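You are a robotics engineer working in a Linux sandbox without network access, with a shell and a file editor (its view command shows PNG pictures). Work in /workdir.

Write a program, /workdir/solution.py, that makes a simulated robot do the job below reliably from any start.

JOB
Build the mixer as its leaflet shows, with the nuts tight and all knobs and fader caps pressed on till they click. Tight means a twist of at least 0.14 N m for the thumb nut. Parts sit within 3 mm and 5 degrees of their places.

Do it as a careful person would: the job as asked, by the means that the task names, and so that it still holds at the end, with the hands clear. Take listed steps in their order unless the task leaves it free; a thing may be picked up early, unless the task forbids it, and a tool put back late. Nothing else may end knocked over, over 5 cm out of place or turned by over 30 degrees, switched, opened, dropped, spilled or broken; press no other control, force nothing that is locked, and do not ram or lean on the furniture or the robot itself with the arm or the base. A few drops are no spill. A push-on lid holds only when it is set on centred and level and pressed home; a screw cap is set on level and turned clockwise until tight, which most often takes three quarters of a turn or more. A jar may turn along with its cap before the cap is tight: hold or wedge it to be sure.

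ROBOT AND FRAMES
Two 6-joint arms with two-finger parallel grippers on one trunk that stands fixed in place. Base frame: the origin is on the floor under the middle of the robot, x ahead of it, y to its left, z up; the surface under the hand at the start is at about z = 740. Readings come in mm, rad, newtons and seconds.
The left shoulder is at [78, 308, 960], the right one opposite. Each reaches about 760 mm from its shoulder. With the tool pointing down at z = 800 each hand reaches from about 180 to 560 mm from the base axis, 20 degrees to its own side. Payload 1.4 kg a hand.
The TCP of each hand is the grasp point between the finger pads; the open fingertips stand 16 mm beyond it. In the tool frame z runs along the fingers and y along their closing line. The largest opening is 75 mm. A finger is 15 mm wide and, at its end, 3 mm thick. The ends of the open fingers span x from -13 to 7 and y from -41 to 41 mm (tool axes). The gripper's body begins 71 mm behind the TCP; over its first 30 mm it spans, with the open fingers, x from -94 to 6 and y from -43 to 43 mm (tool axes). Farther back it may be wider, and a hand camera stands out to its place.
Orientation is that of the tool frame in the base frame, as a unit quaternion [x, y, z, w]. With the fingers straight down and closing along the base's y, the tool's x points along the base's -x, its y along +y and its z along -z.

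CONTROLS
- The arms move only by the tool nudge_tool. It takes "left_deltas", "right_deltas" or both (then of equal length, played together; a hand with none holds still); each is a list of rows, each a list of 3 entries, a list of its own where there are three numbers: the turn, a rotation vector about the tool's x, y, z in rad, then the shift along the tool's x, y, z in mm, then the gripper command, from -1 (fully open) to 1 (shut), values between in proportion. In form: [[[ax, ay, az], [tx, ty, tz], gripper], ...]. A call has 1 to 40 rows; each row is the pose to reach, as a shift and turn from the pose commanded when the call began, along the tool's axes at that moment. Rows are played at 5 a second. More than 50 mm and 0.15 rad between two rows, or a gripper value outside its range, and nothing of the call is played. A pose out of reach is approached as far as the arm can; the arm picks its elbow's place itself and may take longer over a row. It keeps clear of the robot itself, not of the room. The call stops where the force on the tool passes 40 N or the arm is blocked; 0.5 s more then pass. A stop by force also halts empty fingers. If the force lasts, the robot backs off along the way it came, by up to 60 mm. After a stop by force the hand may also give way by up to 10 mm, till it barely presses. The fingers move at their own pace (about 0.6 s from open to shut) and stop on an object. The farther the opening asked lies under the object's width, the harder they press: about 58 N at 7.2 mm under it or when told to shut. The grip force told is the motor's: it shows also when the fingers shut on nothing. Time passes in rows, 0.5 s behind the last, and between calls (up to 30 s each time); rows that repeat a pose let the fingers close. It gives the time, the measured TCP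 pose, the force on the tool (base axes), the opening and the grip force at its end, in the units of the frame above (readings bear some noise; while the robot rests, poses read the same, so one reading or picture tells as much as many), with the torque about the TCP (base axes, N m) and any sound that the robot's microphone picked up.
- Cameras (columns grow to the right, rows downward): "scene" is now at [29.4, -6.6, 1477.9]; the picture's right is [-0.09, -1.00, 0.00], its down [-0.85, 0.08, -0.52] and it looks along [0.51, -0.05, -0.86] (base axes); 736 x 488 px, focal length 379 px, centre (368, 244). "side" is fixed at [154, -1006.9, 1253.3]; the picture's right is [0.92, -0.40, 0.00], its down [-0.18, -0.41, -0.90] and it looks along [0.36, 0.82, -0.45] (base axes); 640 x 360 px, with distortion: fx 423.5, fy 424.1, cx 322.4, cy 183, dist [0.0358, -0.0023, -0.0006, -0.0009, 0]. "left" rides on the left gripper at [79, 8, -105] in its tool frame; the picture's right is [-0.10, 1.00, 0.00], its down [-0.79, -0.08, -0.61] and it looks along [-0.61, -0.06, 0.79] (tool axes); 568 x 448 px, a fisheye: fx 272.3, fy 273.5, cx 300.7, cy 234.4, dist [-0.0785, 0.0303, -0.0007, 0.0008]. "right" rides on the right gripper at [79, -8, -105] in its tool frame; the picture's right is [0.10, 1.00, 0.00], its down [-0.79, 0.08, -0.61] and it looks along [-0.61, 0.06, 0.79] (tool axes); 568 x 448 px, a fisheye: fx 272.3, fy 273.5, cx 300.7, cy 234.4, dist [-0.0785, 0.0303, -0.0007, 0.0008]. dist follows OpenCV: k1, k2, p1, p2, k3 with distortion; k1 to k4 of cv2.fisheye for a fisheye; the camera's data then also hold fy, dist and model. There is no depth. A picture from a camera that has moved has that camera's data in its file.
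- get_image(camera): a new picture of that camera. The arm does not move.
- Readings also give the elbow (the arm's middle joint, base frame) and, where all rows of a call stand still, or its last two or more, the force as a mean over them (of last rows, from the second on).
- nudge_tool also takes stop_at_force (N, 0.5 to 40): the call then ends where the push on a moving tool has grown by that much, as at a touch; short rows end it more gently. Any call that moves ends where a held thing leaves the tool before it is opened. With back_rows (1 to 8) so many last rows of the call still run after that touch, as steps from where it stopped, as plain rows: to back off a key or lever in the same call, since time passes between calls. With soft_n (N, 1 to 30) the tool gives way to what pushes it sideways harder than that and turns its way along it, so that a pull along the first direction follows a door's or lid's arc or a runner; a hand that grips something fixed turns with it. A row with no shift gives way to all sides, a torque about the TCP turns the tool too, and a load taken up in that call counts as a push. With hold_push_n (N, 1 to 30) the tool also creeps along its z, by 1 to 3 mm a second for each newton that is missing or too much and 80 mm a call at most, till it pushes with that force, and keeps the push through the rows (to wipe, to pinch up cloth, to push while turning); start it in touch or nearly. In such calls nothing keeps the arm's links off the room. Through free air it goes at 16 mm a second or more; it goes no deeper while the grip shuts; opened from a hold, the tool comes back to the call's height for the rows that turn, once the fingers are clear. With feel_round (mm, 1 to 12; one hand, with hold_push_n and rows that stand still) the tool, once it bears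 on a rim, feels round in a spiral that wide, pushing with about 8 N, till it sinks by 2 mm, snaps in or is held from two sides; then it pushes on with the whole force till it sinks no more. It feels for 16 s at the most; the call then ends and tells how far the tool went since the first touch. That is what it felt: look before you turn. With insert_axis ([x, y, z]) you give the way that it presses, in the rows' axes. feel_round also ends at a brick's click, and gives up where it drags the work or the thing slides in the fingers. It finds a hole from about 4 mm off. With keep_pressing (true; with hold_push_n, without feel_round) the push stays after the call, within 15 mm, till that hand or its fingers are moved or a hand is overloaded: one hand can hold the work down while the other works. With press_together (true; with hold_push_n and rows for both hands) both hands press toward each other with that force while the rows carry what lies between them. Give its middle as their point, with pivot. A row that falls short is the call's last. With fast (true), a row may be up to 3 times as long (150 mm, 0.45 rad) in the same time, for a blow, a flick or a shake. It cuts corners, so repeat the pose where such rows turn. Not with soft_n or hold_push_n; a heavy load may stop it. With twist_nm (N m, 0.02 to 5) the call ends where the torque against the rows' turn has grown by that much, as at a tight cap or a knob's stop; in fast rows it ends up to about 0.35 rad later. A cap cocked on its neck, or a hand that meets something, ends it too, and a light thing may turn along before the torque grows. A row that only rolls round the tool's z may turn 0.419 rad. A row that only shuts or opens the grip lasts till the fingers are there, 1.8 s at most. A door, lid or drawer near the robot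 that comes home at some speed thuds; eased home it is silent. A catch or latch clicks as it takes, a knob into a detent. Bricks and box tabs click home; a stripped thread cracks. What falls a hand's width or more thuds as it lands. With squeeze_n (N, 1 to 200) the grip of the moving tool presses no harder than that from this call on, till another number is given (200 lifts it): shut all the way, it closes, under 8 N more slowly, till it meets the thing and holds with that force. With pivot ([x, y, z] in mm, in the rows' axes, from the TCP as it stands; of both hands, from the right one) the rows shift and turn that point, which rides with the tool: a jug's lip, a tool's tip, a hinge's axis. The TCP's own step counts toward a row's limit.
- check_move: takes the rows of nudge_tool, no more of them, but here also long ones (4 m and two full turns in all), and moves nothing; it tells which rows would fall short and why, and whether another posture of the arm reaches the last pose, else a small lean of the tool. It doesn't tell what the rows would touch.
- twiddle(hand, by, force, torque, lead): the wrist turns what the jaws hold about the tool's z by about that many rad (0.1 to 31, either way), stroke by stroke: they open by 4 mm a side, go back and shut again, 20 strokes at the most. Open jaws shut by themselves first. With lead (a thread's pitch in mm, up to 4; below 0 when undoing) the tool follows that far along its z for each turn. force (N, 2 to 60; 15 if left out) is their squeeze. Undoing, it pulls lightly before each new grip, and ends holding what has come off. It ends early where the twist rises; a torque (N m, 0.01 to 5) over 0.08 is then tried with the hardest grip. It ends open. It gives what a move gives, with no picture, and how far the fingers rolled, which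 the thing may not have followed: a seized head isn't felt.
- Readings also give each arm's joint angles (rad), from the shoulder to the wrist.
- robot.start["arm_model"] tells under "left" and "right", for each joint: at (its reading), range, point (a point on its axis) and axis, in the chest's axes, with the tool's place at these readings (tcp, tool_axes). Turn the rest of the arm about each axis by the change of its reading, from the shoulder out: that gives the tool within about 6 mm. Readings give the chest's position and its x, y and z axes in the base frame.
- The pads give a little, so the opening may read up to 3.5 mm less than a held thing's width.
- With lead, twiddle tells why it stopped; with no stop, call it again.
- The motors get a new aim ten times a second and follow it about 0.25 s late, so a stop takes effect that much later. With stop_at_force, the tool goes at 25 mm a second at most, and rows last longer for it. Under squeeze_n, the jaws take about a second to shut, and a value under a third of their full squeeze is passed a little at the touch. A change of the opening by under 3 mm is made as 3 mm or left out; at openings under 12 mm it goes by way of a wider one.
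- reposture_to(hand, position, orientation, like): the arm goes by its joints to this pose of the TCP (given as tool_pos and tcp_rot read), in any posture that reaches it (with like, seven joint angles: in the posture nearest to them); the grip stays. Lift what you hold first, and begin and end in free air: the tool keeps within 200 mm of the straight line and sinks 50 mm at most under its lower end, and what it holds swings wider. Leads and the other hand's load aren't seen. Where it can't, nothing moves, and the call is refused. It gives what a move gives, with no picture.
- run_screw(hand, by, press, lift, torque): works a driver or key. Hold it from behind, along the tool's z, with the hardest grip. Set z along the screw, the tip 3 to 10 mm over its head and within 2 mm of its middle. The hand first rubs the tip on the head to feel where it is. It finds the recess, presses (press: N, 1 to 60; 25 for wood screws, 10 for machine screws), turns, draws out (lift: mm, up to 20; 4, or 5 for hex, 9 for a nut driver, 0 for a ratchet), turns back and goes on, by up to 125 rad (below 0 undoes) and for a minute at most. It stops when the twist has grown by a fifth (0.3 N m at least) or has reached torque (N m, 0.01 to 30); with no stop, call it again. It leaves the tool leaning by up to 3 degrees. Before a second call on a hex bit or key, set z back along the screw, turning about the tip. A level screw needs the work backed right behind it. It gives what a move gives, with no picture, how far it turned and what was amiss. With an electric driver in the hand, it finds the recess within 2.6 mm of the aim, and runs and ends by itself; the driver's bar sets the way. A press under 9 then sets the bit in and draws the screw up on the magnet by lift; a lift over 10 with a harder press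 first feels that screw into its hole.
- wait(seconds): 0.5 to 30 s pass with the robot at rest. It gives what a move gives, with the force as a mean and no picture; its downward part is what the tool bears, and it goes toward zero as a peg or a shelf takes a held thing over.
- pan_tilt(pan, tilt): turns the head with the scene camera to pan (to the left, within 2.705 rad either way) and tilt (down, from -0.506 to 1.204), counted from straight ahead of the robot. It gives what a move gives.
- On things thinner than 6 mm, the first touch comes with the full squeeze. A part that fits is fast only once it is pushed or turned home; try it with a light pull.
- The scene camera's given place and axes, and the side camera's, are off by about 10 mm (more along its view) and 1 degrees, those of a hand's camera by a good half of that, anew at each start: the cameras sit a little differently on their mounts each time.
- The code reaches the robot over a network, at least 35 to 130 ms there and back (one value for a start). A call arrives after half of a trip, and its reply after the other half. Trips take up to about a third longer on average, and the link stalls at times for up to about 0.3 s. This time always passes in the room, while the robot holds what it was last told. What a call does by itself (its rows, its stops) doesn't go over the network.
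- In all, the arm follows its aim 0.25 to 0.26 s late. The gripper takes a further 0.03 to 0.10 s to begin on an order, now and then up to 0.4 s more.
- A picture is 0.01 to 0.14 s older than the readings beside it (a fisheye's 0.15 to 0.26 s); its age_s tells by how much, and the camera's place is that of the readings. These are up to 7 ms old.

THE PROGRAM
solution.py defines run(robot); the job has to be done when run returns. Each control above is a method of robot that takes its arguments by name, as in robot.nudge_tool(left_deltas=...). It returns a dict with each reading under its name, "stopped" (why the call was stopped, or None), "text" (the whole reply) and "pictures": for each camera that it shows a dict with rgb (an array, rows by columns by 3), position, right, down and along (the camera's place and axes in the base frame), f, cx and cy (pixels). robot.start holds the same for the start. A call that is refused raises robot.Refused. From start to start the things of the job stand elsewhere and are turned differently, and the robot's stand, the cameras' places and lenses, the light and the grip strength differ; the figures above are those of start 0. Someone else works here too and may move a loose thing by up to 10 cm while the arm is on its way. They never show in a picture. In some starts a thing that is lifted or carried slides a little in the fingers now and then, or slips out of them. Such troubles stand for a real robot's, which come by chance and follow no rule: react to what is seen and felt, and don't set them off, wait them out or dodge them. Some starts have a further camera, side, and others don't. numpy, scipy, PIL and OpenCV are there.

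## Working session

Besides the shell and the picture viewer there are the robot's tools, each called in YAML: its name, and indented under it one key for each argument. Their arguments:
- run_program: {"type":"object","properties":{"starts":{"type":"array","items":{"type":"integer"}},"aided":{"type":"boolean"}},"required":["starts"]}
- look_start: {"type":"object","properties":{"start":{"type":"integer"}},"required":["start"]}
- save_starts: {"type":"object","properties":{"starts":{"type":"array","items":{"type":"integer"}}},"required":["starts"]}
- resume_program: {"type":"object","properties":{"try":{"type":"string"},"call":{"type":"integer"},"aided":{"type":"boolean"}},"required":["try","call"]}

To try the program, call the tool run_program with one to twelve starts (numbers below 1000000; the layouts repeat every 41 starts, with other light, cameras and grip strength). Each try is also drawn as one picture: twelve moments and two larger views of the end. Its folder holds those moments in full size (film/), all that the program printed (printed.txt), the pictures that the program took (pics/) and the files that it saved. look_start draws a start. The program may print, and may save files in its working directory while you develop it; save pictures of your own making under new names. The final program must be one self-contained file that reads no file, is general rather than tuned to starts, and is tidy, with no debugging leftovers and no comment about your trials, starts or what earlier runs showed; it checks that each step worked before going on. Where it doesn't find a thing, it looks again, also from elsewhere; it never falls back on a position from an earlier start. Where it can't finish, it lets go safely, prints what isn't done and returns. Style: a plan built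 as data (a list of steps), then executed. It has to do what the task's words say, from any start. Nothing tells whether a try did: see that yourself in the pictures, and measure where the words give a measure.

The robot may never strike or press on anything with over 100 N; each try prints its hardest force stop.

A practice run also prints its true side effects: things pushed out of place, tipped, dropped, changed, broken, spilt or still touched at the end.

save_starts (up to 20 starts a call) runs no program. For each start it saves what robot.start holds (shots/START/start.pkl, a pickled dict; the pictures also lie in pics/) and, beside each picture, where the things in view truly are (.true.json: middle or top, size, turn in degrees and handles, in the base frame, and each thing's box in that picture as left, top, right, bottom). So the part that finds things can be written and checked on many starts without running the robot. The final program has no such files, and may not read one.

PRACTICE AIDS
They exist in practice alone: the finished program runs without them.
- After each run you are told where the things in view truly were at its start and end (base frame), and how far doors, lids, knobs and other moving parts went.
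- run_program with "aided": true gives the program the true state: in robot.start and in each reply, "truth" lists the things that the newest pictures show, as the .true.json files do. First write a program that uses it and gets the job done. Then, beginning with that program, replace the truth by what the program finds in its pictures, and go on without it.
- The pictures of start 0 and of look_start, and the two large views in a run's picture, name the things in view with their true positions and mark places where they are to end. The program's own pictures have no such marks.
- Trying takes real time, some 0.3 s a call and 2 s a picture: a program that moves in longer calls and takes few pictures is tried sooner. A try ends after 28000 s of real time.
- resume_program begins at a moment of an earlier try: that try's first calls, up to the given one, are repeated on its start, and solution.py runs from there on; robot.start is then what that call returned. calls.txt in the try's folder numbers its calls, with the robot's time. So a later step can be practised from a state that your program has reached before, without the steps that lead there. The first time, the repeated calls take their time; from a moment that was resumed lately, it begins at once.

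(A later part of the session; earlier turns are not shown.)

```bash
cd /workdir; cat src/f_bench.py src/g_planning.py
```

```text
# ---------------------------------------------------------------- what is known of the bench

TALL = 400.0
MAIN_SLOT = 2  # of the rack
# Where the hands look from: x, y (mirrored for the right hand), z, yaw and tilt in degrees.
OUTLOOKS = ((350, 410, 950, 0, 0), (500, 420, 950, 5, 20), (400, 330, 970, 10, 18), (430, 240, 950, -30, 20),
            (470, 130, 920, 10, 24), (350, 120, 930, -10, 2), (390, 70, 940, -12, 20))
PARKING = (330, 410, 950, 0, 0)


def outlook(arm, x, y, z, yaw, tilt):
    return arm.within_reach(hand_pose((x, y * arm.side, z), yaw * arm.side * DEG, tilt * DEG))


def agreed(sightings):
    """The parts that several sightings add up to."""
    def support(part, radius):
        return sum(other.weight for other in sightings if other.kind == part.kind and norm(other.place - part.place) < radius)

    parts = []
    for part in sorted(sightings, key=lambda part: -support(part, 16) - support(part, 5) - part.weight):
        if all(norm(other.place - part.place) > 20 + 8 * (support(part, 5) < 0.5) for other in parts):
            parts.append(Part(part.kind, part.pose, support(part, 16)))
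    return parts


class Bench:
    """Where things are, how far the mixer is built, and where there is room."""

    def __init__(self, rig):
        self.rig, self.calibration = rig, rig.calibration
        self.racked, self.carded, self.closed = set(range(4)), set(), False
        self.fitted, self.parts = [], []
        self.table = self.open = self.low = None
        self.chance = np.random.default_rng(0)

    def things(self):
        return ["case", "rack"] + ([] if self.closed else ["plate"])

    def place(self, thing):
        return self.calibration.place(thing)

    def model(self, thing):
        if thing == "plate":
            return plate_model()
        if thing == "rack":
            return rack_model() + [s for k in self.racked for s in card_model(k == MAIN_SLOT, RACK_SLOTS[k], RACK_FLOOR)]
        if self.closed:
            return closed_model() + [s.at(seat.home) for seat in self.fitted for s in PART_MODELS[seat.kind]]
        return case_model() + [s for k in self.carded for s in card_model(k == 3, COLUMNS[k], CASE_FLOOR)]

    def scene(self, without=()):
        return [(self.model(thing), self.place(thing)) for thing in self.things() if thing not in without]

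    def fit(self, view, thing, guess, slide=30):
        return locate(view.picture, self.model(thing) + GROUND, inv(view.camera) @ guess, LOOSE, [view.fingers, *view.held], slide)

    def learn(self, view, thing, fit):
        return self.calibration.learn(thing, view.reading, view.arm.side, inv(view.arm.tool_in_camera) @ fit.pose)

    def search(self, views, thing, rival=None):
        """Finds a large thing anywhere in the pictures and notes its place; gives its view and fit."""
        mark = {"case": ("pale", (125, 90), 50) if self.closed else ("green", (122, 86), 20),
                "rack": ("wood", (88, 83), 12), "plate": ("pale", (125, 90), 2)}[thing]
        rectangles = sorted(((*view.best_rectangle(*mark), view) for view in views), key=lambda r: -r[0])
        for score, T, view in rectangles[:3]:
            turns = np.arange(0, 360, 90 if thing == "rack" else 180) * DEG
            fits = [self.fit(view, thing, T @ pose(about_z(turn)), 25) for turn in turns if score > 0.15]
            fits = [fit for fit in fits + [rival] if fit and fit.quality > 0.6 and len(fit.outline) > 100
                    and lean_of(view.camera @ fit.pose) < 12 * DEG and abs((view.camera @ fit.pose)[2, 3] - TABLE) < 35]
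            if fits:
                fit = max(fits, key=lambda f: f.quality + view.likeness(self.model(thing), f.pose))
                if not self.learn(view, thing, fit):
                    self.calibration.put(thing, view.camera @ fit.pose, 60)
                    if not self.learn(view, thing, fit):
                        continue
                return view, fit
        return None

    def sight(self, view, thing):
        """The pose of a large thing in a view, be it where it was expected or not."""
        self.calibration.loosen(thing, 0.4)
        fit = self.fit(view, thing, self.place(thing), 20)
        if fit.quality < 0.66 or not self.learn(view, thing, fit):
            found = self.search([view], thing, fit)
            if found is None:
                raise Trouble(f"the {thing} is not where it was")
            fit = found[1]
        return view.camera @ fit.pose

    def survey(self):
        """Looks the table over with both hands, from other places each time, and maps it."""
        views, (left, right) = [], self.rig.arms
        for places in zip(OUTLOOKS, OUTLOOKS[::-1]):
            aside = self.chance.uniform(-1, 1, 5) * (25, 25, 10, 10, 3) * (self.table is not None)
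            reply = self.rig.move({arm: [outlook(arm, *(place + aside))] for arm, place in zip((left, right), places)}, 0, rest=3)
            if reply["stopped"]:
                raise Trouble("an arm was stopped while looking round")
            views += [View(left), View(right)]
        left.move(outlook(left, *PARKING))
        self.take_in(views)

    def take_in(self, views):
        """Makes the map anew from a round of pictures."""
        for thing in self.things():
            found = self.search(views, thing)
            if found is None:
                raise Trouble(f"the {thing} is not to be seen")
            for view in sorted(views, key=lambda v: v.arm is not found[0].arm):
                if view is not found[0] and self.shows(view, thing):
                    fit = self.fit(view, thing, self.place(thing))
                    if fit.quality > 0.7 and len(fit.outline) > 150:
                        self.learn(view, thing, fit)
        self.map_table(views)
        self.parts = agreed([part for view in views for part in view.parts(self.scene(), self.table)])

    def notice(self, view):
        """Brings the loose parts that a view shows up to date, and gives them."""
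        noticed = []
        for seen in view.parts(self.scene(), self.table):
            nearest = min(self.parts, key=lambda part: norm(part.place - seen.place), default=None)
            if nearest is None or norm(nearest.place - seen.place) > 20:
                if seen.weight > 1.5:
                    self.parts.append(seen)
                    noticed.append(seen)
            elif nearest.kind == seen.kind and seen.weight > 1.5 and nearest not in noticed:
                nearest.pose = seen.pose
                noticed.append(nearest)
        return noticed

    def shows(self, view, thing):
        corners = apply(self.place(thing), [(x, y, 20) for x in (-90, 0, 90) for y in (-70, 0, 70)])
        return view.picture.shows(view.pixels_of(corners)).sum() >= 7 and norm(corners[4] - view.camera[:3, 3]) < 520

    def map_table(self, views):
        """Marks the table's top, the part of it that is open, and all room with nothing tall in it."""
        bare = sum(view.on_grid(view.masks["table"] & ~view.covered(), 0) for view in views) > 0.8
        bare = cv2.morphologyEx(bare.astype(np.uint8), cv2.MORPH_OPEN, disc(8))
        bare |= self.relief(self.scene(), np.zeros(bare.shape, np.float32)) > 0
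        labels, stats = cv2.connectedComponentsWithStats(cv2.morphologyEx(bare, cv2.MORPH_CLOSE, disc(45)))[1:3]
        self.open = labels == 1 + stats[1:, cv2.CC_STAT_AREA].argmax()
        hull = cv2.convexHull(np.argwhere(self.open)[:, ::-1].astype(np.int32))
        self.table = cv2.fillConvexPoly(np.zeros_like(bare), hull, 1) > 0
        low = self.open | (~self.table & np.logical_or.accumulate(self.open[::-1])[::-1])
        self.low = cv2.morphologyEx(low.astype(np.uint8), cv2.MORPH_CLOSE, disc(10)) > 0

    def obstacles(self, without=()):
        """The relief of everything on the bench, a little wider than it is."""
        parts = [(PART_MODELS[part.kind], part.pose) for part in self.parts if part not in without and "parts" not in without]
        return cv2.dilate(self.relief(self.scene(without) + parts), disc(CELL))

    def relief(self, scene, heights=None):
        """The height of what stands on each cell of the grid."""
        heights = np.where(self.low, 0, TALL).astype(np.float32) if heights is None else heights
        for corners in sorted((apply(T, s.corners) for solids, T in scene for s in solids), key=lambda c: c[:, 2].max()):
            outline = cv2.convexHull(np.round((corners[:, 1::-1] - GRID_CORNER[::-1]) / CELL * 16).astype(np.int32))
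            cv2.fillConvexPoly(heights, outline, float(corners[:, 2].max() - TABLE), shift=4)
        return heights


# ---------------------------------------------------------------- choosing grips, places and ways

TILTS = np.arange(0, 53, 4) * DEG
STEEPEST_FIT = 33 * DEG  # a hand that leans more cannot see whether a part is over its pin
FACING = -90 * DEG  # the mixer's yaw when its faders are nearest to the robot
CASE_HALF, PLATE_HALF = (137, 91), (125, 90)
OVER_PARTS, OVER_CASE = 45.0, 88.0  # heights at which the faceplate is carried
WIDTHS = {"nut": (19,), "red": (17,), "blue": (17,), "yellow": (17,), "black": (28,), "cap": (24, 13)}
FINGER_HEIGHTS = {"nut": 2.8, "cap": 3.5}  # of the fingertips over a part's foot; knobs are held higher


def turned(angles):
    return np.array([pose(about_z(angle)) for angle in angles])


def pinch(tilt, height=0.0):
    """The tool pose that leans towards +x with its fingertips over the origin, their lowest corner at height."""
    ahead = 6 * max(0, np.tan(tilt - 20 * DEG))
    return hand_pose((ahead, 0, height + 6 * abs(np.sin(tilt))), 0, tilt) @ shift(-1.2, 0, -16)


def hand_points(opening):
    """Points on the outside of the fingers, the gripper's body and its camera, in the tool's frame."""
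    zs, *columns = np.array(FINGER)[::-1].T
    points = []
    for z, s in itertools.product((16, 10, 3, -5, -14, -24, -35, -48, -60), SIGNS):
        x0, x1, _, thickness = (np.interp(z, zs, column) for column in columns)
        points += [(x, s * (opening / 2 + y), z) for x in (x0, (x0 + x1) / 2, x1) for y in (0, thickness)]
    points += itertools.product((-97, -62, -27, 9), (-46, -15, 15, 46), (-68, -150))
    points += [(x, y, z) for x, z in ((66, -115), (80, -104), (93, -94), (112, -119)) for y in (-24, 0, 24)]
    return np.array(points + [(x, 0, -100) for x in (25, 40, 55)], float)


def clearance(poses, opening, relief):
    """How high the hand stays over a relief, for one tool pose or many."""
    points = hand_points(opening) @ np.swapaxes(poses[..., :3, :3], -1, -2) + poses[..., None, :3, 3]
    return (points[..., 2] - TABLE - relief[cells(points)]).min(-1)


def awkwardness(arm, poses, lift):
    """A cost, in degrees of tilt, for tool poses that are to be left or reached from `lift` mm above."""
    margin = np.minimum(ease(poses, arm.side), ease(shift(z=lift) @ poses, arm.side))
    roll = backward(poses, arm.side)[..., 5]
    return np.where(margin > 0, 8 * (1 - np.cos(roll)) + 40 * np.maximum(0.1 - margin, 0), np.inf)


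class Grips:
    """Every way in which an arm can hold a small part at T, by tilt, yaw and width, with its cost."""

    def __init__(self, arm, kind, T, relief, lift):
        self.arm, self.widths = arm, WIDTHS[kind]
        yaws = np.arange(0, 360, 90 if kind == "cap" else 15) * DEG + (90 * DEG if kind == "cap" else 0)
        holds = turned(yaws) @ np.array([pinch(tilt, FINGER_HEIGHTS.get(kind, 5.0)) for tilt in TILTS])[:, None]
        self.holds = holds.reshape(len(TILTS), -1, len(self.widths), 4, 4)[:, :, ::-1]
        self.costs = awkwardness(arm, T @ self.holds, lift)
        for k, width in enumerate(self.widths):
            costs = self.costs[..., k]
            usable = np.isfinite(costs)
            costs[usable] += np.where(clearance(T @ self.holds[:, :, k][usable], width + 12, relief) > 0.5, 0, np.inf)

    def best(self, tilt, k):
        return self.holds[tilt, self.costs[tilt, :, k].argmin(), k]

    def room(self):
        """For each grip on a round part, how far (rad) the hand can turn clockwise from it."""
        usable = np.isfinite(self.costs)
        steps = np.logical_and.accumulate([np.roll(usable, k, 1) for k in range(usable.shape[1])]).sum(0)
        return np.maximum(steps - 1, 0) * 2 * np.pi / usable.shape[1]


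class Transfer:
    """The cheapest way to take a part with one set of grips and leave it with another."""

    def __init__(self, start, end):
        costs = start.costs.min(1) + end.costs.min(1) + TILTS[:, None] / DEG
        tilt, k = np.unravel_index(costs.argmin(), costs.shape)
        self.arm, self.cost, self.width = start.arm, costs[tilt, k], start.widths[k]
        self.take, self.leave = start.best(tilt, k), end.best(tilt, k)


class Strokes:
    """The tool poses, in the case's frame, of a clockwise stroke that turns a nut from a given hold on."""

    def __init__(self, seat, hold, span):
        wrist = norm(apply(hold, -TCP_FROM_WRIST - WRIST_LINK * UP)[:2])
        count = int(span / (0.3 * np.sqrt(44 / max(wrist, 44)))) + 1
        self.span, self.seconds_per_turn = span, (0.4 * count + 2.5) * 2 * np.pi / max(span, 0.01)
        self.holds = seat @ turned(np.linspace(0, -span, count + 1)) @ hold


def rim(half, step=14):
    """Points on and within the outline of a rectangle."""
    xs, ys = (np.linspace(-h, h, int(2 * h / step) + 2) for h in half)
    return np.array([(x, y, 0, 1) for x in xs for y in ys if abs(x) == xs[-1] or abs(y) == ys[-1] or x in xs[::4] and y in ys[::4]])


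def under(poses, half, image):
    """An image's values under a rectangle, for each of its poses."""
    return image[cells(rim(half) @ np.swapaxes(poses, -1, -2))]


def outside(poses, half, points):
    """How far points lie outside a rectangle, for each of its poses."""
    local = (np.reshape(points, (-1, 2)) - poses[..., None, :2, 3]) @ poses[..., :2, :2]
    return (abs(local) - half).max(-1)


def glide(start, end, turn):
    """Poses along a straight way on which a thing turns evenly by an angle."""
    way = end[:3, 3] - start[:3, 3]
    parts = np.linspace(0, 1, int(max(norm(way) / 12, abs(turn) / (4 * DEG))) + 2)
    return np.array([pose(about_z(part * turn) @ start[:3, :3], start[:3, 3] + part * way) for part in parts])


def turns_between(start, end):
    short = wrap(yaw_of(end) - yaw_of(start))
    return short, short - np.copysign(2 * np.pi, short)


class Planner:
    """Works out moves on the bench's map."""

    def __init__(self, bench):
        self.bench, self.arms = bench, bench.rig.arms

    def transfer(self, part, goal, lift=25):
        """The best way for either arm to carry a part straight to a goal."""
        relief = self.bench.obstacles([part])
        return min((Transfer(Grips(arm, part.kind, part.pose, relief, 8), Grips(arm, part.kind, goal, relief, lift))
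                    for arm in self.arms), key=lambda transfer: transfer.cost)

    def seat_grips(self, arm, seat, relief):
        """The grips with which an arm can put a part on its seat and, if it is a nut, begin to turn it."""
        grips = Grips(arm, seat.kind, self.bench.place("case") @ seat.home, relief, 30)
        if seat.kind == "nut":
            grips.costs = np.where(grips.room() > 0.7, grips.costs - 5 * np.minimum(grips.room(), 2), np.inf)
        grips.costs[TILTS > STEEPEST_FIT] = np.inf
        return grips

    def fitting(self, seat):
        """The loose part that is easiest to put on a seat, and its transfer."""
        ends = [self.seat_grips(arm, seat, self.bench.obstacles()) for arm in self.arms]
        options = [(part, Transfer(Grips(end.arm, part.kind, part.pose, self.bench.obstacles([part]), 8), end))
                   for part in self.bench.parts if part.kind == seat.kind for end in ends]
        if not options:
            raise Trouble(f"no {seat.kind} part is to be seen")
        return min(options, key=lambda option: option[1].cost)

    def strokes(self, seat):
        """The arm and the strokes that run a nut down soonest."""
        relief, options = self.bench.obstacles(), []
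        relief[norm(GRID - (self.bench.place("case") @ seat.home)[:2, 3], axis=-1) < 16] = PLATE_TOP
        for arm in self.arms:
            grips = Grips(arm, "nut", self.bench.place("case") @ seat.home, relief, 30)
            for holds, room in zip(grips.holds, grips.room()):
                options.append((arm, Strokes(seat.home, holds[room.argmax(), 0], room.max())))
        arm, strokes = min(options, key=lambda option: option[1].seconds_per_turn)
        if strokes.span < 0.5:
            raise Trouble("there is no room to turn the nut")
        return arm, strokes

    def low_way(self, arm, goal):
        """The way on which a hand takes its part to a goal no higher than it must, so that a slip does little harm."""
        way, relief = np.array(arm.way_to(goal, 0, 18)[:-1]), self.bench.obstacles()
        feet = (way @ arm.load.pose)[:, :3, 3]
        below = np.maximum(cv2.dilate(relief, disc(22))[cells(feet)], 18)
        lifts = 8 - np.minimum(feet[:, 2] - TABLE - below, clearance(way, arm.opening, cv2.dilate(relief, disc(6))))
        heights = np.minimum(way[:, 2, 3] - TABLE + np.maximum(lifts, 0), CRUISE)
        heights = np.lib.stride_tricks.sliding_window_view(np.pad(heights, 1), 3).max(1)
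        return [arm.raised(T, height) for T, height in zip(way, heights)] + [goal]

    def spots(self, part, keep_clear=lambda places: True):
        """Places on the table where a part can stand well away from all else, handiest first."""
        taken = (self.bench.obstacles([part]) > 0) | ~self.bench.table & ~self.bench.low
        room, inland = (cv2.distanceTransform(mask.astype(np.uint8), cv2.DIST_L2, 5)[::6, ::6] * CELL
                        for mask in (~taken, self.bench.table))
        places = GRID[::6, ::6]
        reach = np.min([norm(places - ARM_BASE[:2] * [1, arm.side], axis=-1) for arm in self.arms], 0)
        costs = 0.5 * np.maximum(reach, 440) + 0.1 * norm(places - part.place, axis=-1) + 0.15 * inland - 2 * np.minimum(room, 42)
        good = (room > 27) & (inland > 24) & (reach > 220)
        places, costs = places[good], costs[good]
        costs = np.where(keep_clear(places), costs, np.inf)
        return [on_table(*places[k], FACING) for k in np.argsort(costs) if np.isfinite(costs[k])]

    def in_the_way(self, path, half, margin):
        near = outside(path, half, [part.place for part in self.bench.parts]).reshape(len(path), -1).min(0) < margin
        return [part for part, hit in zip(self.bench.parts, near) if hit]

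    def passable(self, path, half, relief, height=0.0):
        """Whether a thing can follow a path; the first bit of it may be as tight as its place is."""
        far = norm((path - path[0])[:, :2] @ [*half, 0, 1], axis=1) > 25
        return (under(path[far], np.add(half, 6), relief) <= height).all()

    def case_way(self):
        """The path on which the case gets to the handiest free place; None if it stands well enough."""
        bench, relief = self.bench, self.bench.obstacles(["case", "parts"])
        now, places = bench.place("case"), [part.place for part in bench.parts]
        goals = np.array([on_table(x, y, FACING) for x in range(410, 620, 10) for y in range(-90, 91, 10)])
        goals = goals[(under(goals, np.add(CASE_HALF, 12), relief) == 0).all(-1) & under(goals, CASE_HALF, bench.table).all(-1)]
        if len(goals) == 0:
            raise Trouble("there is no room for the case")

        def distance(T):
            return np.maximum(T[..., 0, 3], 425) + 0.6 * abs(T[..., 1, 3])

        slack = 60 if bench.carded else 40
        if (distance(now) < distance(goals).min() + slack and abs(wrap(yaw_of(now) - FACING)) < 12 * DEG
                and under(now, np.subtract(CASE_HALF, 25), bench.table).all()):
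            return None
        for goal in goals[np.argsort(distance(goals) + 5 * (outside(goals, CASE_HALF, places) < 24).sum(-1))][:40]:
            turns = turns_between(now, goal)
            paths = [glide(now, goal, turns[0])] if abs(turns[0]) < 60 * DEG else []
            if not (paths and self.passable(paths[0], CASE_HALF, relief)):
                paths = []
                for dx, dy, turn in itertools.product((0, 25, 50), (0, -30, 30, -60, 60), turns):
                    if abs(turn) < 215 * DEG:
                        first, second = (pose(T[:3, :3], goal[:3, 3] + (dx, dy, 0)) for T in (now, goal))
                        paths.append(np.vstack([glide(now, first, 0), glide(first, second, turn), glide(second, goal, 0)]))
            paths = [path for path in paths if self.passable(path, CASE_HALF, relief)]
            if paths:
                return min(paths, key=lambda path: len(path) + 6 * len(self.in_the_way(path, CASE_HALF, 20)))
        raise Trouble("there is no way for the case")

    def case_grips(self, path):
        """For each arm its tool poses along as much of the path as the two can drag the case in one go."""
        relief, closed = self.bench.obstacles(["parts"]), self.bench.closed
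        points = [(x, -15, PLATE_FOOT + 18) for x in (-HANDLE_X, HANDLE_X)] if closed else [(x, y, 52.5) for x, y in STUDS]
        tracks = (path @ np.c_[points, np.ones(len(points))].T)[:, :3].transpose(2, 0, 1)
        options = []
        for arm in self.arms:
            yaws = [wrap(yaw_of(path[0]) - FACING, np.pi)] if closed else np.array([0, -15, -30]) * arm.side * DEG
            holds = (turned(yaws) @ np.array([pinch(tilt) for tilt in TILTS])[:, None]).reshape(-1, 4, 4)
            options.append([])
            for track in tracks:
                poses = np.array([shift(*point) for point in track]) @ holds[:, None]
                usable = np.isfinite(awkwardness(arm, poses[:, 0], 25)) & (closed | (clearance(poses[:, 0], 22, relief) > 0))
                usable = np.logical_and.accumulate((ease(poses, arm.side) > 0) & usable[:, None], 1).sum(1)
                best = (usable * holds[:, 2, 2] ** 2).argmax()
                options[-1].append(poses[best, :usable[best]])
        pairs = []
        for left, right in itertools.permutations(range(len(points)), 2):
            apart = np.logical_and.accumulate(tracks[left, :, 1] - tracks[right, :, 1] > 145).sum()
            count = min(apart, len(options[0][left]), len(options[1][right]))
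            pairs.append((count, norm(tracks[left, 0] - tracks[right, 0]) - max(tracks[left, 0, 0], tracks[right, 0, 0]), left, right))
        count, _, left, right = max(pairs)
        if count < min(3, len(path)):
            raise Trouble("the case is out of reach")
        return dict(zip(self.arms, (options[0][left][:count], options[1][right][:count])))

    def card_grip(self, main, start, end):
        """The arm and the hold with which a card gets from one place to another."""
        holds = np.array([shift(y=0 if main else -17) @ pose(about_z(90 * DEG)) @ pinch(tilt, 21.5) for tilt in TILTS[4:]])
        costs = np.array([awkwardness(arm, start @ holds, 65) + awkwardness(arm, end @ holds, 65) + TILTS[4:] / DEG
                          for arm in self.arms])
        if not np.isfinite(costs).any():
            raise Trouble("the card is out of reach")
        arm, hold = np.unravel_index(costs.argmin(), costs.shape)
        return self.arms[arm], holds[hold]

    def plate_leg(self, arm):
        """The plate's next move: the hold, the path over the table and the height at which it is followed."""
        bench = self.bench
        now, seat = bench.place("plate"), bench.place("case") @ shift(z=PLATE_FOOT)
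        ends = list(itertools.product((-HANDLE_X, HANDLE_X), SIGNS))
        lifts = np.array([shift(x, 32 * s) @ pose(about_z(-s * 90 * DEG)) @ pinch(tilt, 5)
                          for x, s in ends for tilt in TILTS[:11]])
        drags = np.array([shift(x, 22 * s, HANDLE_Z) @ pose(rotation([0, lean * DEG, 0]) @ about_z(-s * 90 * DEG))
                          @ hand_pose((0, 0, 0), 0, tilt) @ shift(0, 0, -5)
                          for x, s in ends for lean in range(-50, 51, 10) for tilt in TILTS[::2].tolist() + [TILTS[-1]]])
        relief, around_it = bench.obstacles(["plate", "parts"]), bench.obstacles(["plate"])
        lifts_now, drags_now = (awkwardness(arm, now @ holds, lift) + np.arccos(-holds[:, 2, 2]) / DEG / 2
                                + np.where(clearance(now @ holds, 28, around_it) > 0, 0, np.inf)
                                for holds, lift in ((lifts, 45), (drags, 5)))
        onto_case = np.where(lifts[:, 0, 3] * arm.side < 0, awkwardness(arm, seat @ lifts, 45), np.inf)
        direct = lifts_now + onto_case
        for hold, turn in itertools.product(lifts[np.argsort(direct)[:np.isfinite(direct).sum()]], turns_between(now, seat)):
            path = glide(now, bench.place("case"), turn)
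            if (ease(shift(z=45) @ path @ hold, arm.side) > 0).all() and self.passable(path, PLATE_HALF, relief, OVER_CASE):
                return hold, path, OVER_CASE
        goals = np.array([on_table(x, y * arm.side, yaw * DEG)
                          for x in range(360, 700, 30) for y in range(210, 540, 30) for yaw in range(0, 360, 15)])
        goals = goals[(under(goals, np.add(PLATE_HALF, 18), relief) == 0).all(-1) & under(goals, PLATE_HALF, bench.table).all(-1)]
        clutter = 60 * (outside(goals, PLATE_HALF, [part.place for part in bench.parts]) < 28).sum(-1)
        holding = awkwardness(arm, goals[:, None] @ lifts, 70) + np.arccos(-lifts[:, 2, 2]) / DEG / 2
        by_hold = onto_case
        for _ in range(4):
            by_goal = (holding + by_hold).min(1) + clutter + 100
            by_hold = np.minimum(by_hold, (holding + by_goal[:, None]).min(0))
        by_goal += norm(goals[:, :2, 3] - now[:2, 3], axis=1) / 10
        drags, drags_now = drags[np.isfinite(drags_now)], drags_now[np.isfinite(drags_now)]
        costs = np.hstack([holding + lifts_now, awkwardness(arm, goals[:, None] @ drags, 5) + drags_now + 60]) + by_goal[:, None]
        legs, holds = [], np.vstack([lifts, drags])
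        for goal, hold in zip(*np.unravel_index(np.argsort(costs, axis=None)[:3000], costs.shape)):
            if not np.isfinite(costs[goal, hold]) or legs and costs[goal, hold] > min(legs)[0]:
                break
            height = OVER_PARTS if hold < len(lifts) else 0.0
            for turn in turns_between(now, goals[goal]):
                path = glide(now, goals[goal], turn)
                if (ease(shift(z=height) @ path @ holds[hold], arm.side) > 0).all() and self.passable(path, PLATE_HALF, relief):
                    swept = 0 if height else 60 * len(self.in_the_way(path, PLATE_HALF, 20)) + abs(turn) / DEG / 3
                    legs.append((costs[goal, hold] + swept, len(legs), holds[hold], path, height))
        if not legs:
            raise Trouble("there is no way to bring the faceplate within reach")
        return min(legs)[2:]
```

```bash
cd /workdir; cat src/h_work.py src/i_parts.py; cat solution.py
```

```text
# ---------------------------------------------------------------- handling the large things

class Handling:
    """Takes, carries and sets down things, always by what the hand's camera shows just before."""

    def __init__(self, robot):
        self.rig = Rig(robot)
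        self.bench = Bench(self.rig)
        self.planner = Planner(self.bench)
        for arm in self.rig.arms:
            arm.find_fingers(Picture(robot.start["pictures"][arm.name]))

    def park(self, arm):
        goal = outlook(arm, *PARKING)
        if norm(gap_between(arm.pose, goal)[3:]) > 40:
            arm.travel(goal)

    def carry(self, arm, goal):
        arm.follow(self.planner.low_way(arm, goal), step=20)

    def hover(self, arm, thing, place, height, within=1.0, width=None):
        """Brings a hand, or what it holds, over a place on a large thing; gives the thing's pose as seen from there."""
        def over(T, height):
            return backed(T @ place @ (inv(arm.load.pose) if arm.load else np.eye(4)), height)

        if arm.load and arm.load.kind in PART_MODELS:
            self.carry(arm, arm.within_reach(over(self.bench.place(thing), height + 10)))
        else:
            arm.travel(arm.raised(over(self.bench.place(thing), 0)), width)
        for _ in range(6):
            view = View(arm)
            seen = self.bench.sight(view, thing)
            if arm.load:
                self.refit(view, thing, seen, arm.load.pose)
            goal = over(seen, height)
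            miss = gap_between(arm.pose, goal)
            if norm(miss[3:]) < within + 1 and norm(miss[:3]) < 1.5 * DEG:
                return seen
            if ease(goal, arm.side) < -0.15:
                raise Trouble(f"the {thing} is out of reach")
            if norm(miss[3:5]) > 12:
                arm.travel(goal)
            arm.settle(goal, within, 1 * DEG, 3, known=norm(miss[3:5]) > 12)
        raise Trouble(f"the hand does not come to rest over the {thing}")

    def refit(self, view, thing, seen, guess):
        """Measures how a card or part sits in the fingers. A part's height is taken from the guess."""
        arm, load = view.arm, view.arm.load
        spread = (0.05, 0.01, 0.01, 1, 4, 4) if load.kind == "card" else (0.01, 0.01, 0.02, 3, 3, 0.2)
        behind = [view.fingers, (self.bench.model(thing) + GROUND, inv(view.camera) @ seen)]
        fit = Fit(view.picture, load.solids, arm.tool_in_camera @ guess, spread, behind, reaches=(8, 5, 3, 2, 2), spacing=2.0)
        load.pose = inv(arm.tool_in_camera) @ fit.pose if fit.quality > 0.45 else guess
        return fit

    def close_on(self, arm, load):
        arm.grip(0)
        if not load.least < arm.opening < load.most:
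            raise Trouble(f"the fingers missed the {load.kind}")
        arm.load = load

    def let_go(self, arm, width):
        arm.relax()
        arm.load = None
        arm.grip(width)
        arm.rise()

    def pick(self, part, transfer):
        """Takes a loose part off the table or the faceplate."""
        arm, bench = transfer.arm, self.bench
        self.park(self.rig.other(arm))
        before = part.pose
        for aside in ((0, 0, 45), (-20, 50, 85), (-20, -50, 85)):
            arm.travel(arm.within_reach(shift(*aside) @ before @ transfer.take), transfer.width + 12)
            view = View(arm)
            if before[2, 3] > TABLE + 30:
                on_case = inv(bench.place("case")) @ before
                part.pose = levelled(bench.sight(view, "case") @ on_case)
            else:
                bench.notice(view)
            found = view.find_part(part.kind, part.pose)
            if found is not None:
                break
        else:
            raise Trouble(f"the {part.kind} part is not where it was")
        yaw = wrap(yaw_of(found) - yaw_of(before), np.pi) if part.kind == "cap" else 0.0
        part.pose = pose(about_z(yaw_of(before) + yaw), found[:3, 3])
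        over = arm.within_reach(shift(z=17) @ part.pose @ transfer.take)
        arm.move(arm.within_reach(shift(z=aside[2]) @ part.pose @ transfer.take), over)
        arm.settle(over, 1.5, 1.5 * DEG, 3, known=True)
        arm.lower(part.pose @ transfer.take)
        self.close_on(arm, Load(part.kind, PART_MODELS[part.kind], transfer.leave, transfer.width - 4.5, transfer.width + 3))
        bench.parts.remove(part)

    def set_down(self, arm, spot):
        """Stands the part in a hand on the table or the faceplate."""
        goal, kind = spot @ inv(arm.load.pose), arm.load.kind
        self.carry(arm, arm.within_reach(shift(z=14) @ goal))
        arm.settle(shift(z=5) @ goal, 2, 1 * DEG, 2)
        arm.move(shift(z=-3) @ goal, step=3)
        self.let_go(arm, arm.opening + 14)
        self.bench.parts.append(Part(kind, spot))

    def clear(self, path, half):
        """Moves the loose parts out of a large thing's path."""
        for _ in range(24):
            options = []
            for part in self.planner.in_the_way(path, half, 20):
                spots = self.planner.spots(part, lambda places: outside(path, half, places).min(0) > 36)
                transfers = ((self.planner.transfer(part, spot, 8), spot) for spot in spots[:120:3])
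                options += itertools.islice(((t, spot, part) for t, spot in transfers if np.isfinite(t.cost)), 1)
                if options:
                    break
            if not options:
                return
            transfer, spot, part = options[0]
            self.pick(part, transfer)
            self.set_down(transfer.arm, spot)

    def place_case(self):
        """Draws the case within easy reach of both hands, its faders' side towards the robot."""
        for _ in range(8):
            path = self.planner.case_way()
            if path is None:
                return
            self.clear(path, CASE_HALF)
            self.drag_case(path)
        raise Trouble("the case does not get to its place")

    def drag_case(self, path):
        tracks, arms = self.planner.case_grips(path), self.rig.arms
        self.rig.move({arm: [arm.raised(arm.pose), arm.raised(tracks[arm][0])] for arm in arms}, 22)
        for arm in arms:
            hold = inv(path[0]) @ tracks[arm][0]
            goal = self.hover(arm, "case", hold, 14, 1.5) @ hold
            if norm(gap_between(goal, tracks[arm][0])[3:]) > 20:
                raise Trouble("the case has been moved")
            arm.lower(goal)
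            tracks[arm] = shift(*gap_between(tracks[arm][0], goal)[3:] + 7 * UP) @ tracks[arm]
        self.rig.play({arm: [arm.aim] * 3 for arm in arms}, 0, squeeze_n=200)
        if not all(1.5 < arm.opening < 12 for arm in arms):
            raise Trouble("the fingers missed the case")
        stopped = self.rig.drag(tracks)
        self.rig.move({arm: [shift(z=tracks[arm][0, 2, 3] - 7 - arm.pose[2, 3]) @ arm.pose] for arm in arms}, step=5)
        self.rig.play({arm: [arm.aim] * 3 for arm in arms}, 22)
        reached = norm(tracks[arms[0]][:, :3, 3] - arms[0].pose[:3, 3], axis=1).argmin()
        self.rig.move({arm: [arm.within_reach(shift(z=22) @ arm.pose), arm.raised(arm.pose)] for arm in arms}, step=20)
        self.rig.calibration.put("case", path[reached])
        for arm in arms:
            self.bench.sight(View(arm), "case")
        if stopped:
            raise Trouble("the case stuck on its way")

    def fit_card(self, column):
        """Moves a card from the rack into its slot in the case."""
        bench, main = self.bench, column == 3
        if column in bench.carded:
            return
        self.place_case()
        slot = MAIN_SLOT if main else min(bench.racked - {MAIN_SLOT})
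        start, end = shift(RACK_SLOTS[slot], 0, RACK_FLOOR), shift(COLUMNS[column], 0, CASE_FLOOR)
        arm, hold = self.planner.card_grip(main, bench.place("rack") @ start, bench.place("case") @ end)
        self.park(self.rig.other(arm))
        goal = self.hover(arm, "rack", start @ hold, 44, width=26) @ start @ hold
        arm.lower(goal)
        self.close_on(arm, Load("card", card_model(main), hold, *((0.4, 4) if main else (6, 13))))
        bench.racked.remove(slot)
        arm.move(shift(z=30) @ goal, arm.within_reach(shift(z=65) @ goal), step=12)
        self.slide_in(arm, "case", end)
        bench.carded.add(column)
        self.check_card(arm, column)

    def slide_in(self, arm, thing, seat):
        """Lowers the card in a hand into a slot, presses it home and lets go."""
        for _ in range(4):
            goal = self.hover(arm, thing, seat, 42, 0.8) @ seat @ inv(arm.load.pose)
            arm.move(goal, step=5)
            if gap_between(goal, arm.pose)[5] < 8:
                arm.move(shift(z=-10) @ goal, step=3, rest=2)
                if gap_between(goal, arm.pose)[5] < 2.5:
                    return self.let_go(arm, 26)
            arm.relax()
            arm.move(arm.within_reach(shift(z=62) @ goal), step=12)
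        raise Trouble("the card does not go into its slot")

    def check_card(self, arm, column):
        view = View(arm)
        seat = inv(view.camera) @ self.bench.sight(view, "case") @ shift(COLUMNS[column], 0, CASE_FLOOR)
        others = case_model() + [s for k in self.bench.carded - {column} for s in card_model(k == 3, COLUMNS[k], CASE_FLOOR)]
        fit = Fit(view.picture, card_model(column == 3), seat, (0.02, 0.03, 0.02, 3, 3, 3),
                  [view.fingers, (others, seat @ shift(-COLUMNS[column], 0, -CASE_FLOOR))], reaches=(6, 4, 2.5, 2), spacing=2.5)
        print("card", column, round(fit.quality, 2), untwist(inv(seat) @ fit.pose) * [57, 57, 57, 1, 1, 1])

    def fit_plate(self):
        """Brings the faceplate within reach, in several moves if need be, and lays it on the case."""
        bench = self.bench
        for _ in range(6):
            if bench.closed:
                return
            self.place_case()
            arm = self.rig.left if bench.place("plate")[1, 3] > bench.place("case")[1, 3] else self.rig.right
            hold, path, height = self.planner.plate_leg(arm)
            if height == OVER_CASE:
                self.lay_plate(arm, hold, path)
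            else:
                self.clear(path[-1:] if height else path, PLATE_HALF)
                self.park(self.rig.other(arm))
                self.take_plate(arm, hold, path[0], height)
                self.carry_plate(arm, path, height)
                self.leave_plate(arm, path[-1])
        raise Trouble("the faceplate does not get onto the case")

    def take_plate(self, arm, hold, expected, height):
        seen = self.hover(arm, "plate", hold, 36, 1.5, 28)
        if norm(gap_between(seen, expected)[3:5]) > 20:
            raise Trouble("the faceplate has been moved")
        arm.lower(seen @ hold)
        self.close_on(arm, Load("plate", plate_model(), hold, 3, 14))
        if height:
            arm.move(arm.within_reach(shift(z=OVER_PARTS) @ seen @ hold), step=10)
            view = View(arm)
            fit = locate(view.picture, plate_model(), view.held[0][1], (0.1, 0.1, 0.1, 10, 10, 10), [view.fingers], 25)
            held = inv(arm.tool_in_camera) @ fit.pose
            if fit.quality < 0.6 or (arm.pose @ held)[2, 3] < TABLE + 15:
                raise Trouble("the faceplate does not hang in the fingers")
            arm.load.pose = held

    def carry_plate(self, arm, path, height):
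        goals = [arm.within_reach(shift(z=height) @ T @ inv(arm.load.pose)) for T in path]
        if arm.move(*goals, step=20, rest=3)["stopped"] if height else self.rig.drag({arm: goals}):
            raise Trouble("the faceplate met something")

    def leave_plate(self, arm, place):
        arm.move(shift(z=-3) @ place @ inv(arm.load.pose), step=6, rest=2)
        self.rig.calibration.put("plate", arm.pose @ arm.load.pose)
        self.let_go(arm, 28)
        self.bench.sight(View(arm), "plate")

    def lay_plate(self, arm, hold, path):
        """One hand lays the faceplate over the shafts and studs while the other one's camera watches."""
        bench, watcher = self.bench, self.rig.other(arm)
        self.park(arm)
        post = bench.place("case") @ hand_pose((-120 * watcher.side, -40, 165), 90 * DEG, 20 * DEG)
        watcher.travel(watcher.within_reach(post), FULL_OPENING)
        self.take_plate(arm, hold, path[0], OVER_CASE)
        case = bench.sight(View(watcher), "case")
        if norm(gap_between(case, path[-1])[3:5]) > 20:
            raise Trouble("the case has been moved")
        self.carry_plate(arm, path, OVER_CASE)

        def watch():
            view = View(watcher)
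            fit = locate(view.picture, plate_model(), inv(view.camera) @ arm.pose @ arm.load.pose, LOOSE, [view.fingers], 25)
            if fit.quality < 0.55:
                raise Trouble("the faceplate is not to be seen over the case")
            arm.load.pose = inv(arm.pose) @ view.camera @ fit.pose
            print("plate", round(fit.quality, 2), untwist(inv(case) @ view.camera @ fit.pose) * [57, 57, 57, 1, 1, 1])
            return inv(case) @ view.camera @ fit.pose

        def goal(height):
            return case @ shift(z=height) @ inv(arm.load.pose)

        corners = np.array([(x, y, 0) for x, y in STUDS])
        watch()
        for _ in range(5):
            for _ in range(5):
                arm.settle(goal(SHAFT_TOP + 5), 0.6, 0.3 * DEG, 4)
                off = apply(watch(), corners) - corners - (SHAFT_TOP + 5) * UP
                if norm(off[:, :2], axis=1).max() < 1.1 and abs(off[:, 2]).max() < 3:
                    break
            for height in (STUD_TOP + 3, PLATE_FOOT + 4, PLATE_FOOT - 5):
                arm.move(goal(height), step=3, rest=2)
                if apply(watch(), corners)[:, 2].max() > max(height + 7, PLATE_FOOT + 3):
                    break
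            else:
                self.let_go(arm, 28)
                return self.check_plate(watcher)
            arm.move(goal(SHAFT_TOP + 10), step=5)
            watch()
        raise Trouble("the faceplate does not go over the shafts")

    def check_plate(self, arm):
        self.bench.closed = True
        view = View(arm)
        seat = inv(view.camera) @ self.bench.sight(view, "case") @ shift(z=PLATE_FOOT)
        fit = Fit(view.picture, plate_model(), seat, LOOSE, [view.fingers])
        print("closed", round(fit.quality, 2), untwist(inv(seat) @ fit.pose) * [57, 57, 57, 1, 1, 1])


# ---------------------------------------------------------------- nuts, knobs and caps

HANDOVER = shift(0, -68, PLATE_TOP)  # a free spot on the faceplate that both hands reach
SEARCH = [(0, 0), (1.5, 0), (-1.5, 0), (0, 1.3), (0, -1.3), (3, 0), (-3, 0), (1.5, 1.5), (-1.5, -1.5), (1.5, -1.5), (-1.5, 1.5)]
TURNING_SQUEEZE = 15.0


class Assembly(Handling):
    """Puts the small parts on the closed mixer."""

    def fetch(self, seat):
        """Takes a part in a grip that suits its seat, by way of the hand-over spot if need be; gives the arm."""
        for _ in range(3):
            part, transfer = self.planner.fitting(seat)
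            if np.isfinite(transfer.cost):
                self.pick(part, transfer)
                return transfer.arm
            spot = self.bench.place("case") @ HANDOVER
            options = [(part, self.planner.transfer(part, spot)) for part in self.bench.parts if part.kind == seat.kind]
            part, transfer = min(options, key=lambda option: option[1].cost)
            if not np.isfinite(transfer.cost):
                break
            self.pick(part, transfer)
            self.set_down(transfer.arm, spot)
        raise Trouble(f"the {seat.kind} part is out of reach")

    def touch(self, arm, goal):
        """Lowers a hand through a goal until it bears lightly on something; gives its height over the goal."""
        arm.drop_to(shift(z=4) @ goal)
        for depth in (8, 13):
            arm.move(shift(z=-depth) @ goal, step=2.1, rest=2)
            height = gap_between(goal, arm.pose)[5]
            if height > 3 - depth:
                break
        return height

    def thread(self, arm, seat):
        """Slips the part in a hand over its pin; gives the case's pose.

        A first touch beside the hole tells how high the part sits in the fingers, which the camera alone cannot.
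        """
        case = self.hover(arm, "case", seat.top, 12, 2.0)
        self.touch(arm, case @ seat.top @ inv(arm.load.pose) @ shift(y=4.5))
        view = View(arm)
        seen = view.camera @ self.bench.fit(view, "case", case, 8).pose
        part, eye = inv(seen) @ view.tool @ arm.load.pose, (inv(seen) @ view.camera)[:3, 3]
        sight = part[:3, 3] + 8 * UP - eye
        part = shift(*sight * (seat.top[2, 3] - part[2, 3]) / sight[2]) @ part
        self.refit(view, "case", seen, inv(view.tool) @ seen @ part)
        goal = case @ seat.top @ inv(arm.load.pose)
        blocked, across = gap_between(goal, arm.pose)[5], goal[:3, 1]
        for ahead, aside in SEARCH:
            if self.touch(arm, shift(*(ahead * np.cross(across, UP) + aside * across)) @ goal) < blocked - 2.2:
                return case
        raise Trouble(f"the {seat.kind} part does not go over its pin")

    def press_home(self, arm, home):
        """Presses the part in a hand down, harder and harder, until it clicks."""
        for depth in range(8, 50, 4):
            reply = arm.move(shift(z=-depth) @ home, step=2.1, rest=2)
            if reply.get("heard") or reply["stopped"] or arm.force[2] > 33:
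                break
        return bool(reply.get("heard"))

    def stroke(self, arm, poses, squeeze, push=0.0, **options):
        """Opens the fingers, turns back, grips the nut and turns it through the poses."""
        aims = [arm.aim_for(T) for T in poses]
        reached = int(np.argmin([norm(gap_between(arm.aim, aim)[:3]) for aim in aims]))
        back = [arm.aim] + aims[reached::-1] + aims[:1]
        ahead = [aims[0]] + [shift(z=-push) @ aim for aim in aims[1:] + aims[-1:]]
        return self.rig.play({arm: back + ahead}, [32] * len(back) + [0] * len(ahead), fast=True, squeeze_n=squeeze, **options)
import sys; sys.path.insert(0,'/workdir')
from hx import *
def tr(robot,name,p):
    ts=find(robot.last,name); t=min(ts,key=lambda t:norm(np.subtract(t['centre'][:2],p[:2]))); c=find(robot.last,'mixer case')[0]
    return 'truth %s yaw %d tilt %d z%s case %s %d'%(apply(inv(on_table(*c['centre'][:2],c['yaw']*DEG)),t['centre']).round(1),t['yaw'],t['tilt'],t['foot_top_z'],c['centre'][:2],c['yaw'])
def run(robot):
  with quiet():
    robot=Log(robot); verbose(robot); record(robot)
    trace(robot,Handling,'hover close_on pick set_down'.split()); trace(robot,Assembly,'touch thread press_home fetch'.split())
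    w=revive(Assembly,robot,'/workdir/runs/024_start17/st_tight.pkl'); b=w.bench; L,R=w.rig.arms; a=R
    for x in w.rig.arms: x.read(robot.start)
    seat=b.fitted[0]; st=Strokes(seat.home,pose(about_z(150*DEG))@pinch(24*DEG,2.8),120*DEG); P=shift(z=1.5)@b.sight(View(a),'case')@st.holds
    def stroke(P,sq,**k):
        r=w.stroke(a,P,sq,**k); g=gap_between(P[-1],a.pose)
        print('#%d t%.0f sq%d'%(robot.n,r['time'],sq),k,'e',g[3:].round(1),(g[:3]/DEG).round(1),'F',a.force,'T',a.torque,'op',a.opening,'gf',r['right_gripper_force'],tr(robot,'thumb nut',a.pose[:3,3]))
    for sq in (12,12,15,15): stroke(P,sq)
    for sq,tw in ((15,.1),(15,.15),(15,.2),(25,.2),(25,.3),(25,2),(200,.3),(200,.5),(200,.8),(200,2)):
        a.grip(32); k=int(np.argmin([norm(gap_between(a.pose,p)[:3]) for p in P])); a.move(*P[k::-1]); a.grip(0,sq); say(a,'gripped')
        r=a.move(*P[1:5],turn=.05,twist_nm=tw); say(a,'sq %d tw %.2f'%(sq,tw),P[0]); print(tr(robot,'thumb nut',a.pose[:3,3]))
    a.relax(); a.grip(32); a.rise(); View(a)
    for seat in (Seat('red',23,52),Seat('cap',23,-38),Seat('blue',-23,14),Seat('black',69,-36)):
        a=w.fetch(seat); C=w.thread(a,seat); say(a,'threaded',C@seat.top@inv(a.load.pose)); G=C@seat.top@inv(a.load.pose); ac=G[:3,1]; ah=np.cross(ac,UP)
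        if seat.kind in('red','cap'):
            for d in (ah,-ah,ac,-ac):
                for s in (1,1.5,2,2.5,3,4):
                    a.move(shift(z=4)@a.pose,step=4); a.move(shift(z=12)@a.pose,step=4); h=w.touch(a,shift(*s*d)@G); print('   off',(s*d).round(1),gap_between(G,a.pose)[3:].round(1),a.force)
                    if h>-2.5: break
            a.move(shift(z=12)@a.pose,step=4); w.touch(a,G)
        for depth in range(4,50,4):
            r=a.move(shift(z=-depth)@C@seat.home@inv(a.load.pose),step=2.1,rest=2); say(a,'press %d'%depth,G)
            if r.get('heard') or r['stopped'] or a.force[2]>33: break
        a.relax(); say(a,'relaxed',G); View(a); w.let_go(a,a.opening+12); b.fitted.append(seat); View(a)
        if seat.kind in('red','blue'): print(tr(robot,seat.kind+' knob',a.pose[:3,3]))
    keep(w,'knob')
```

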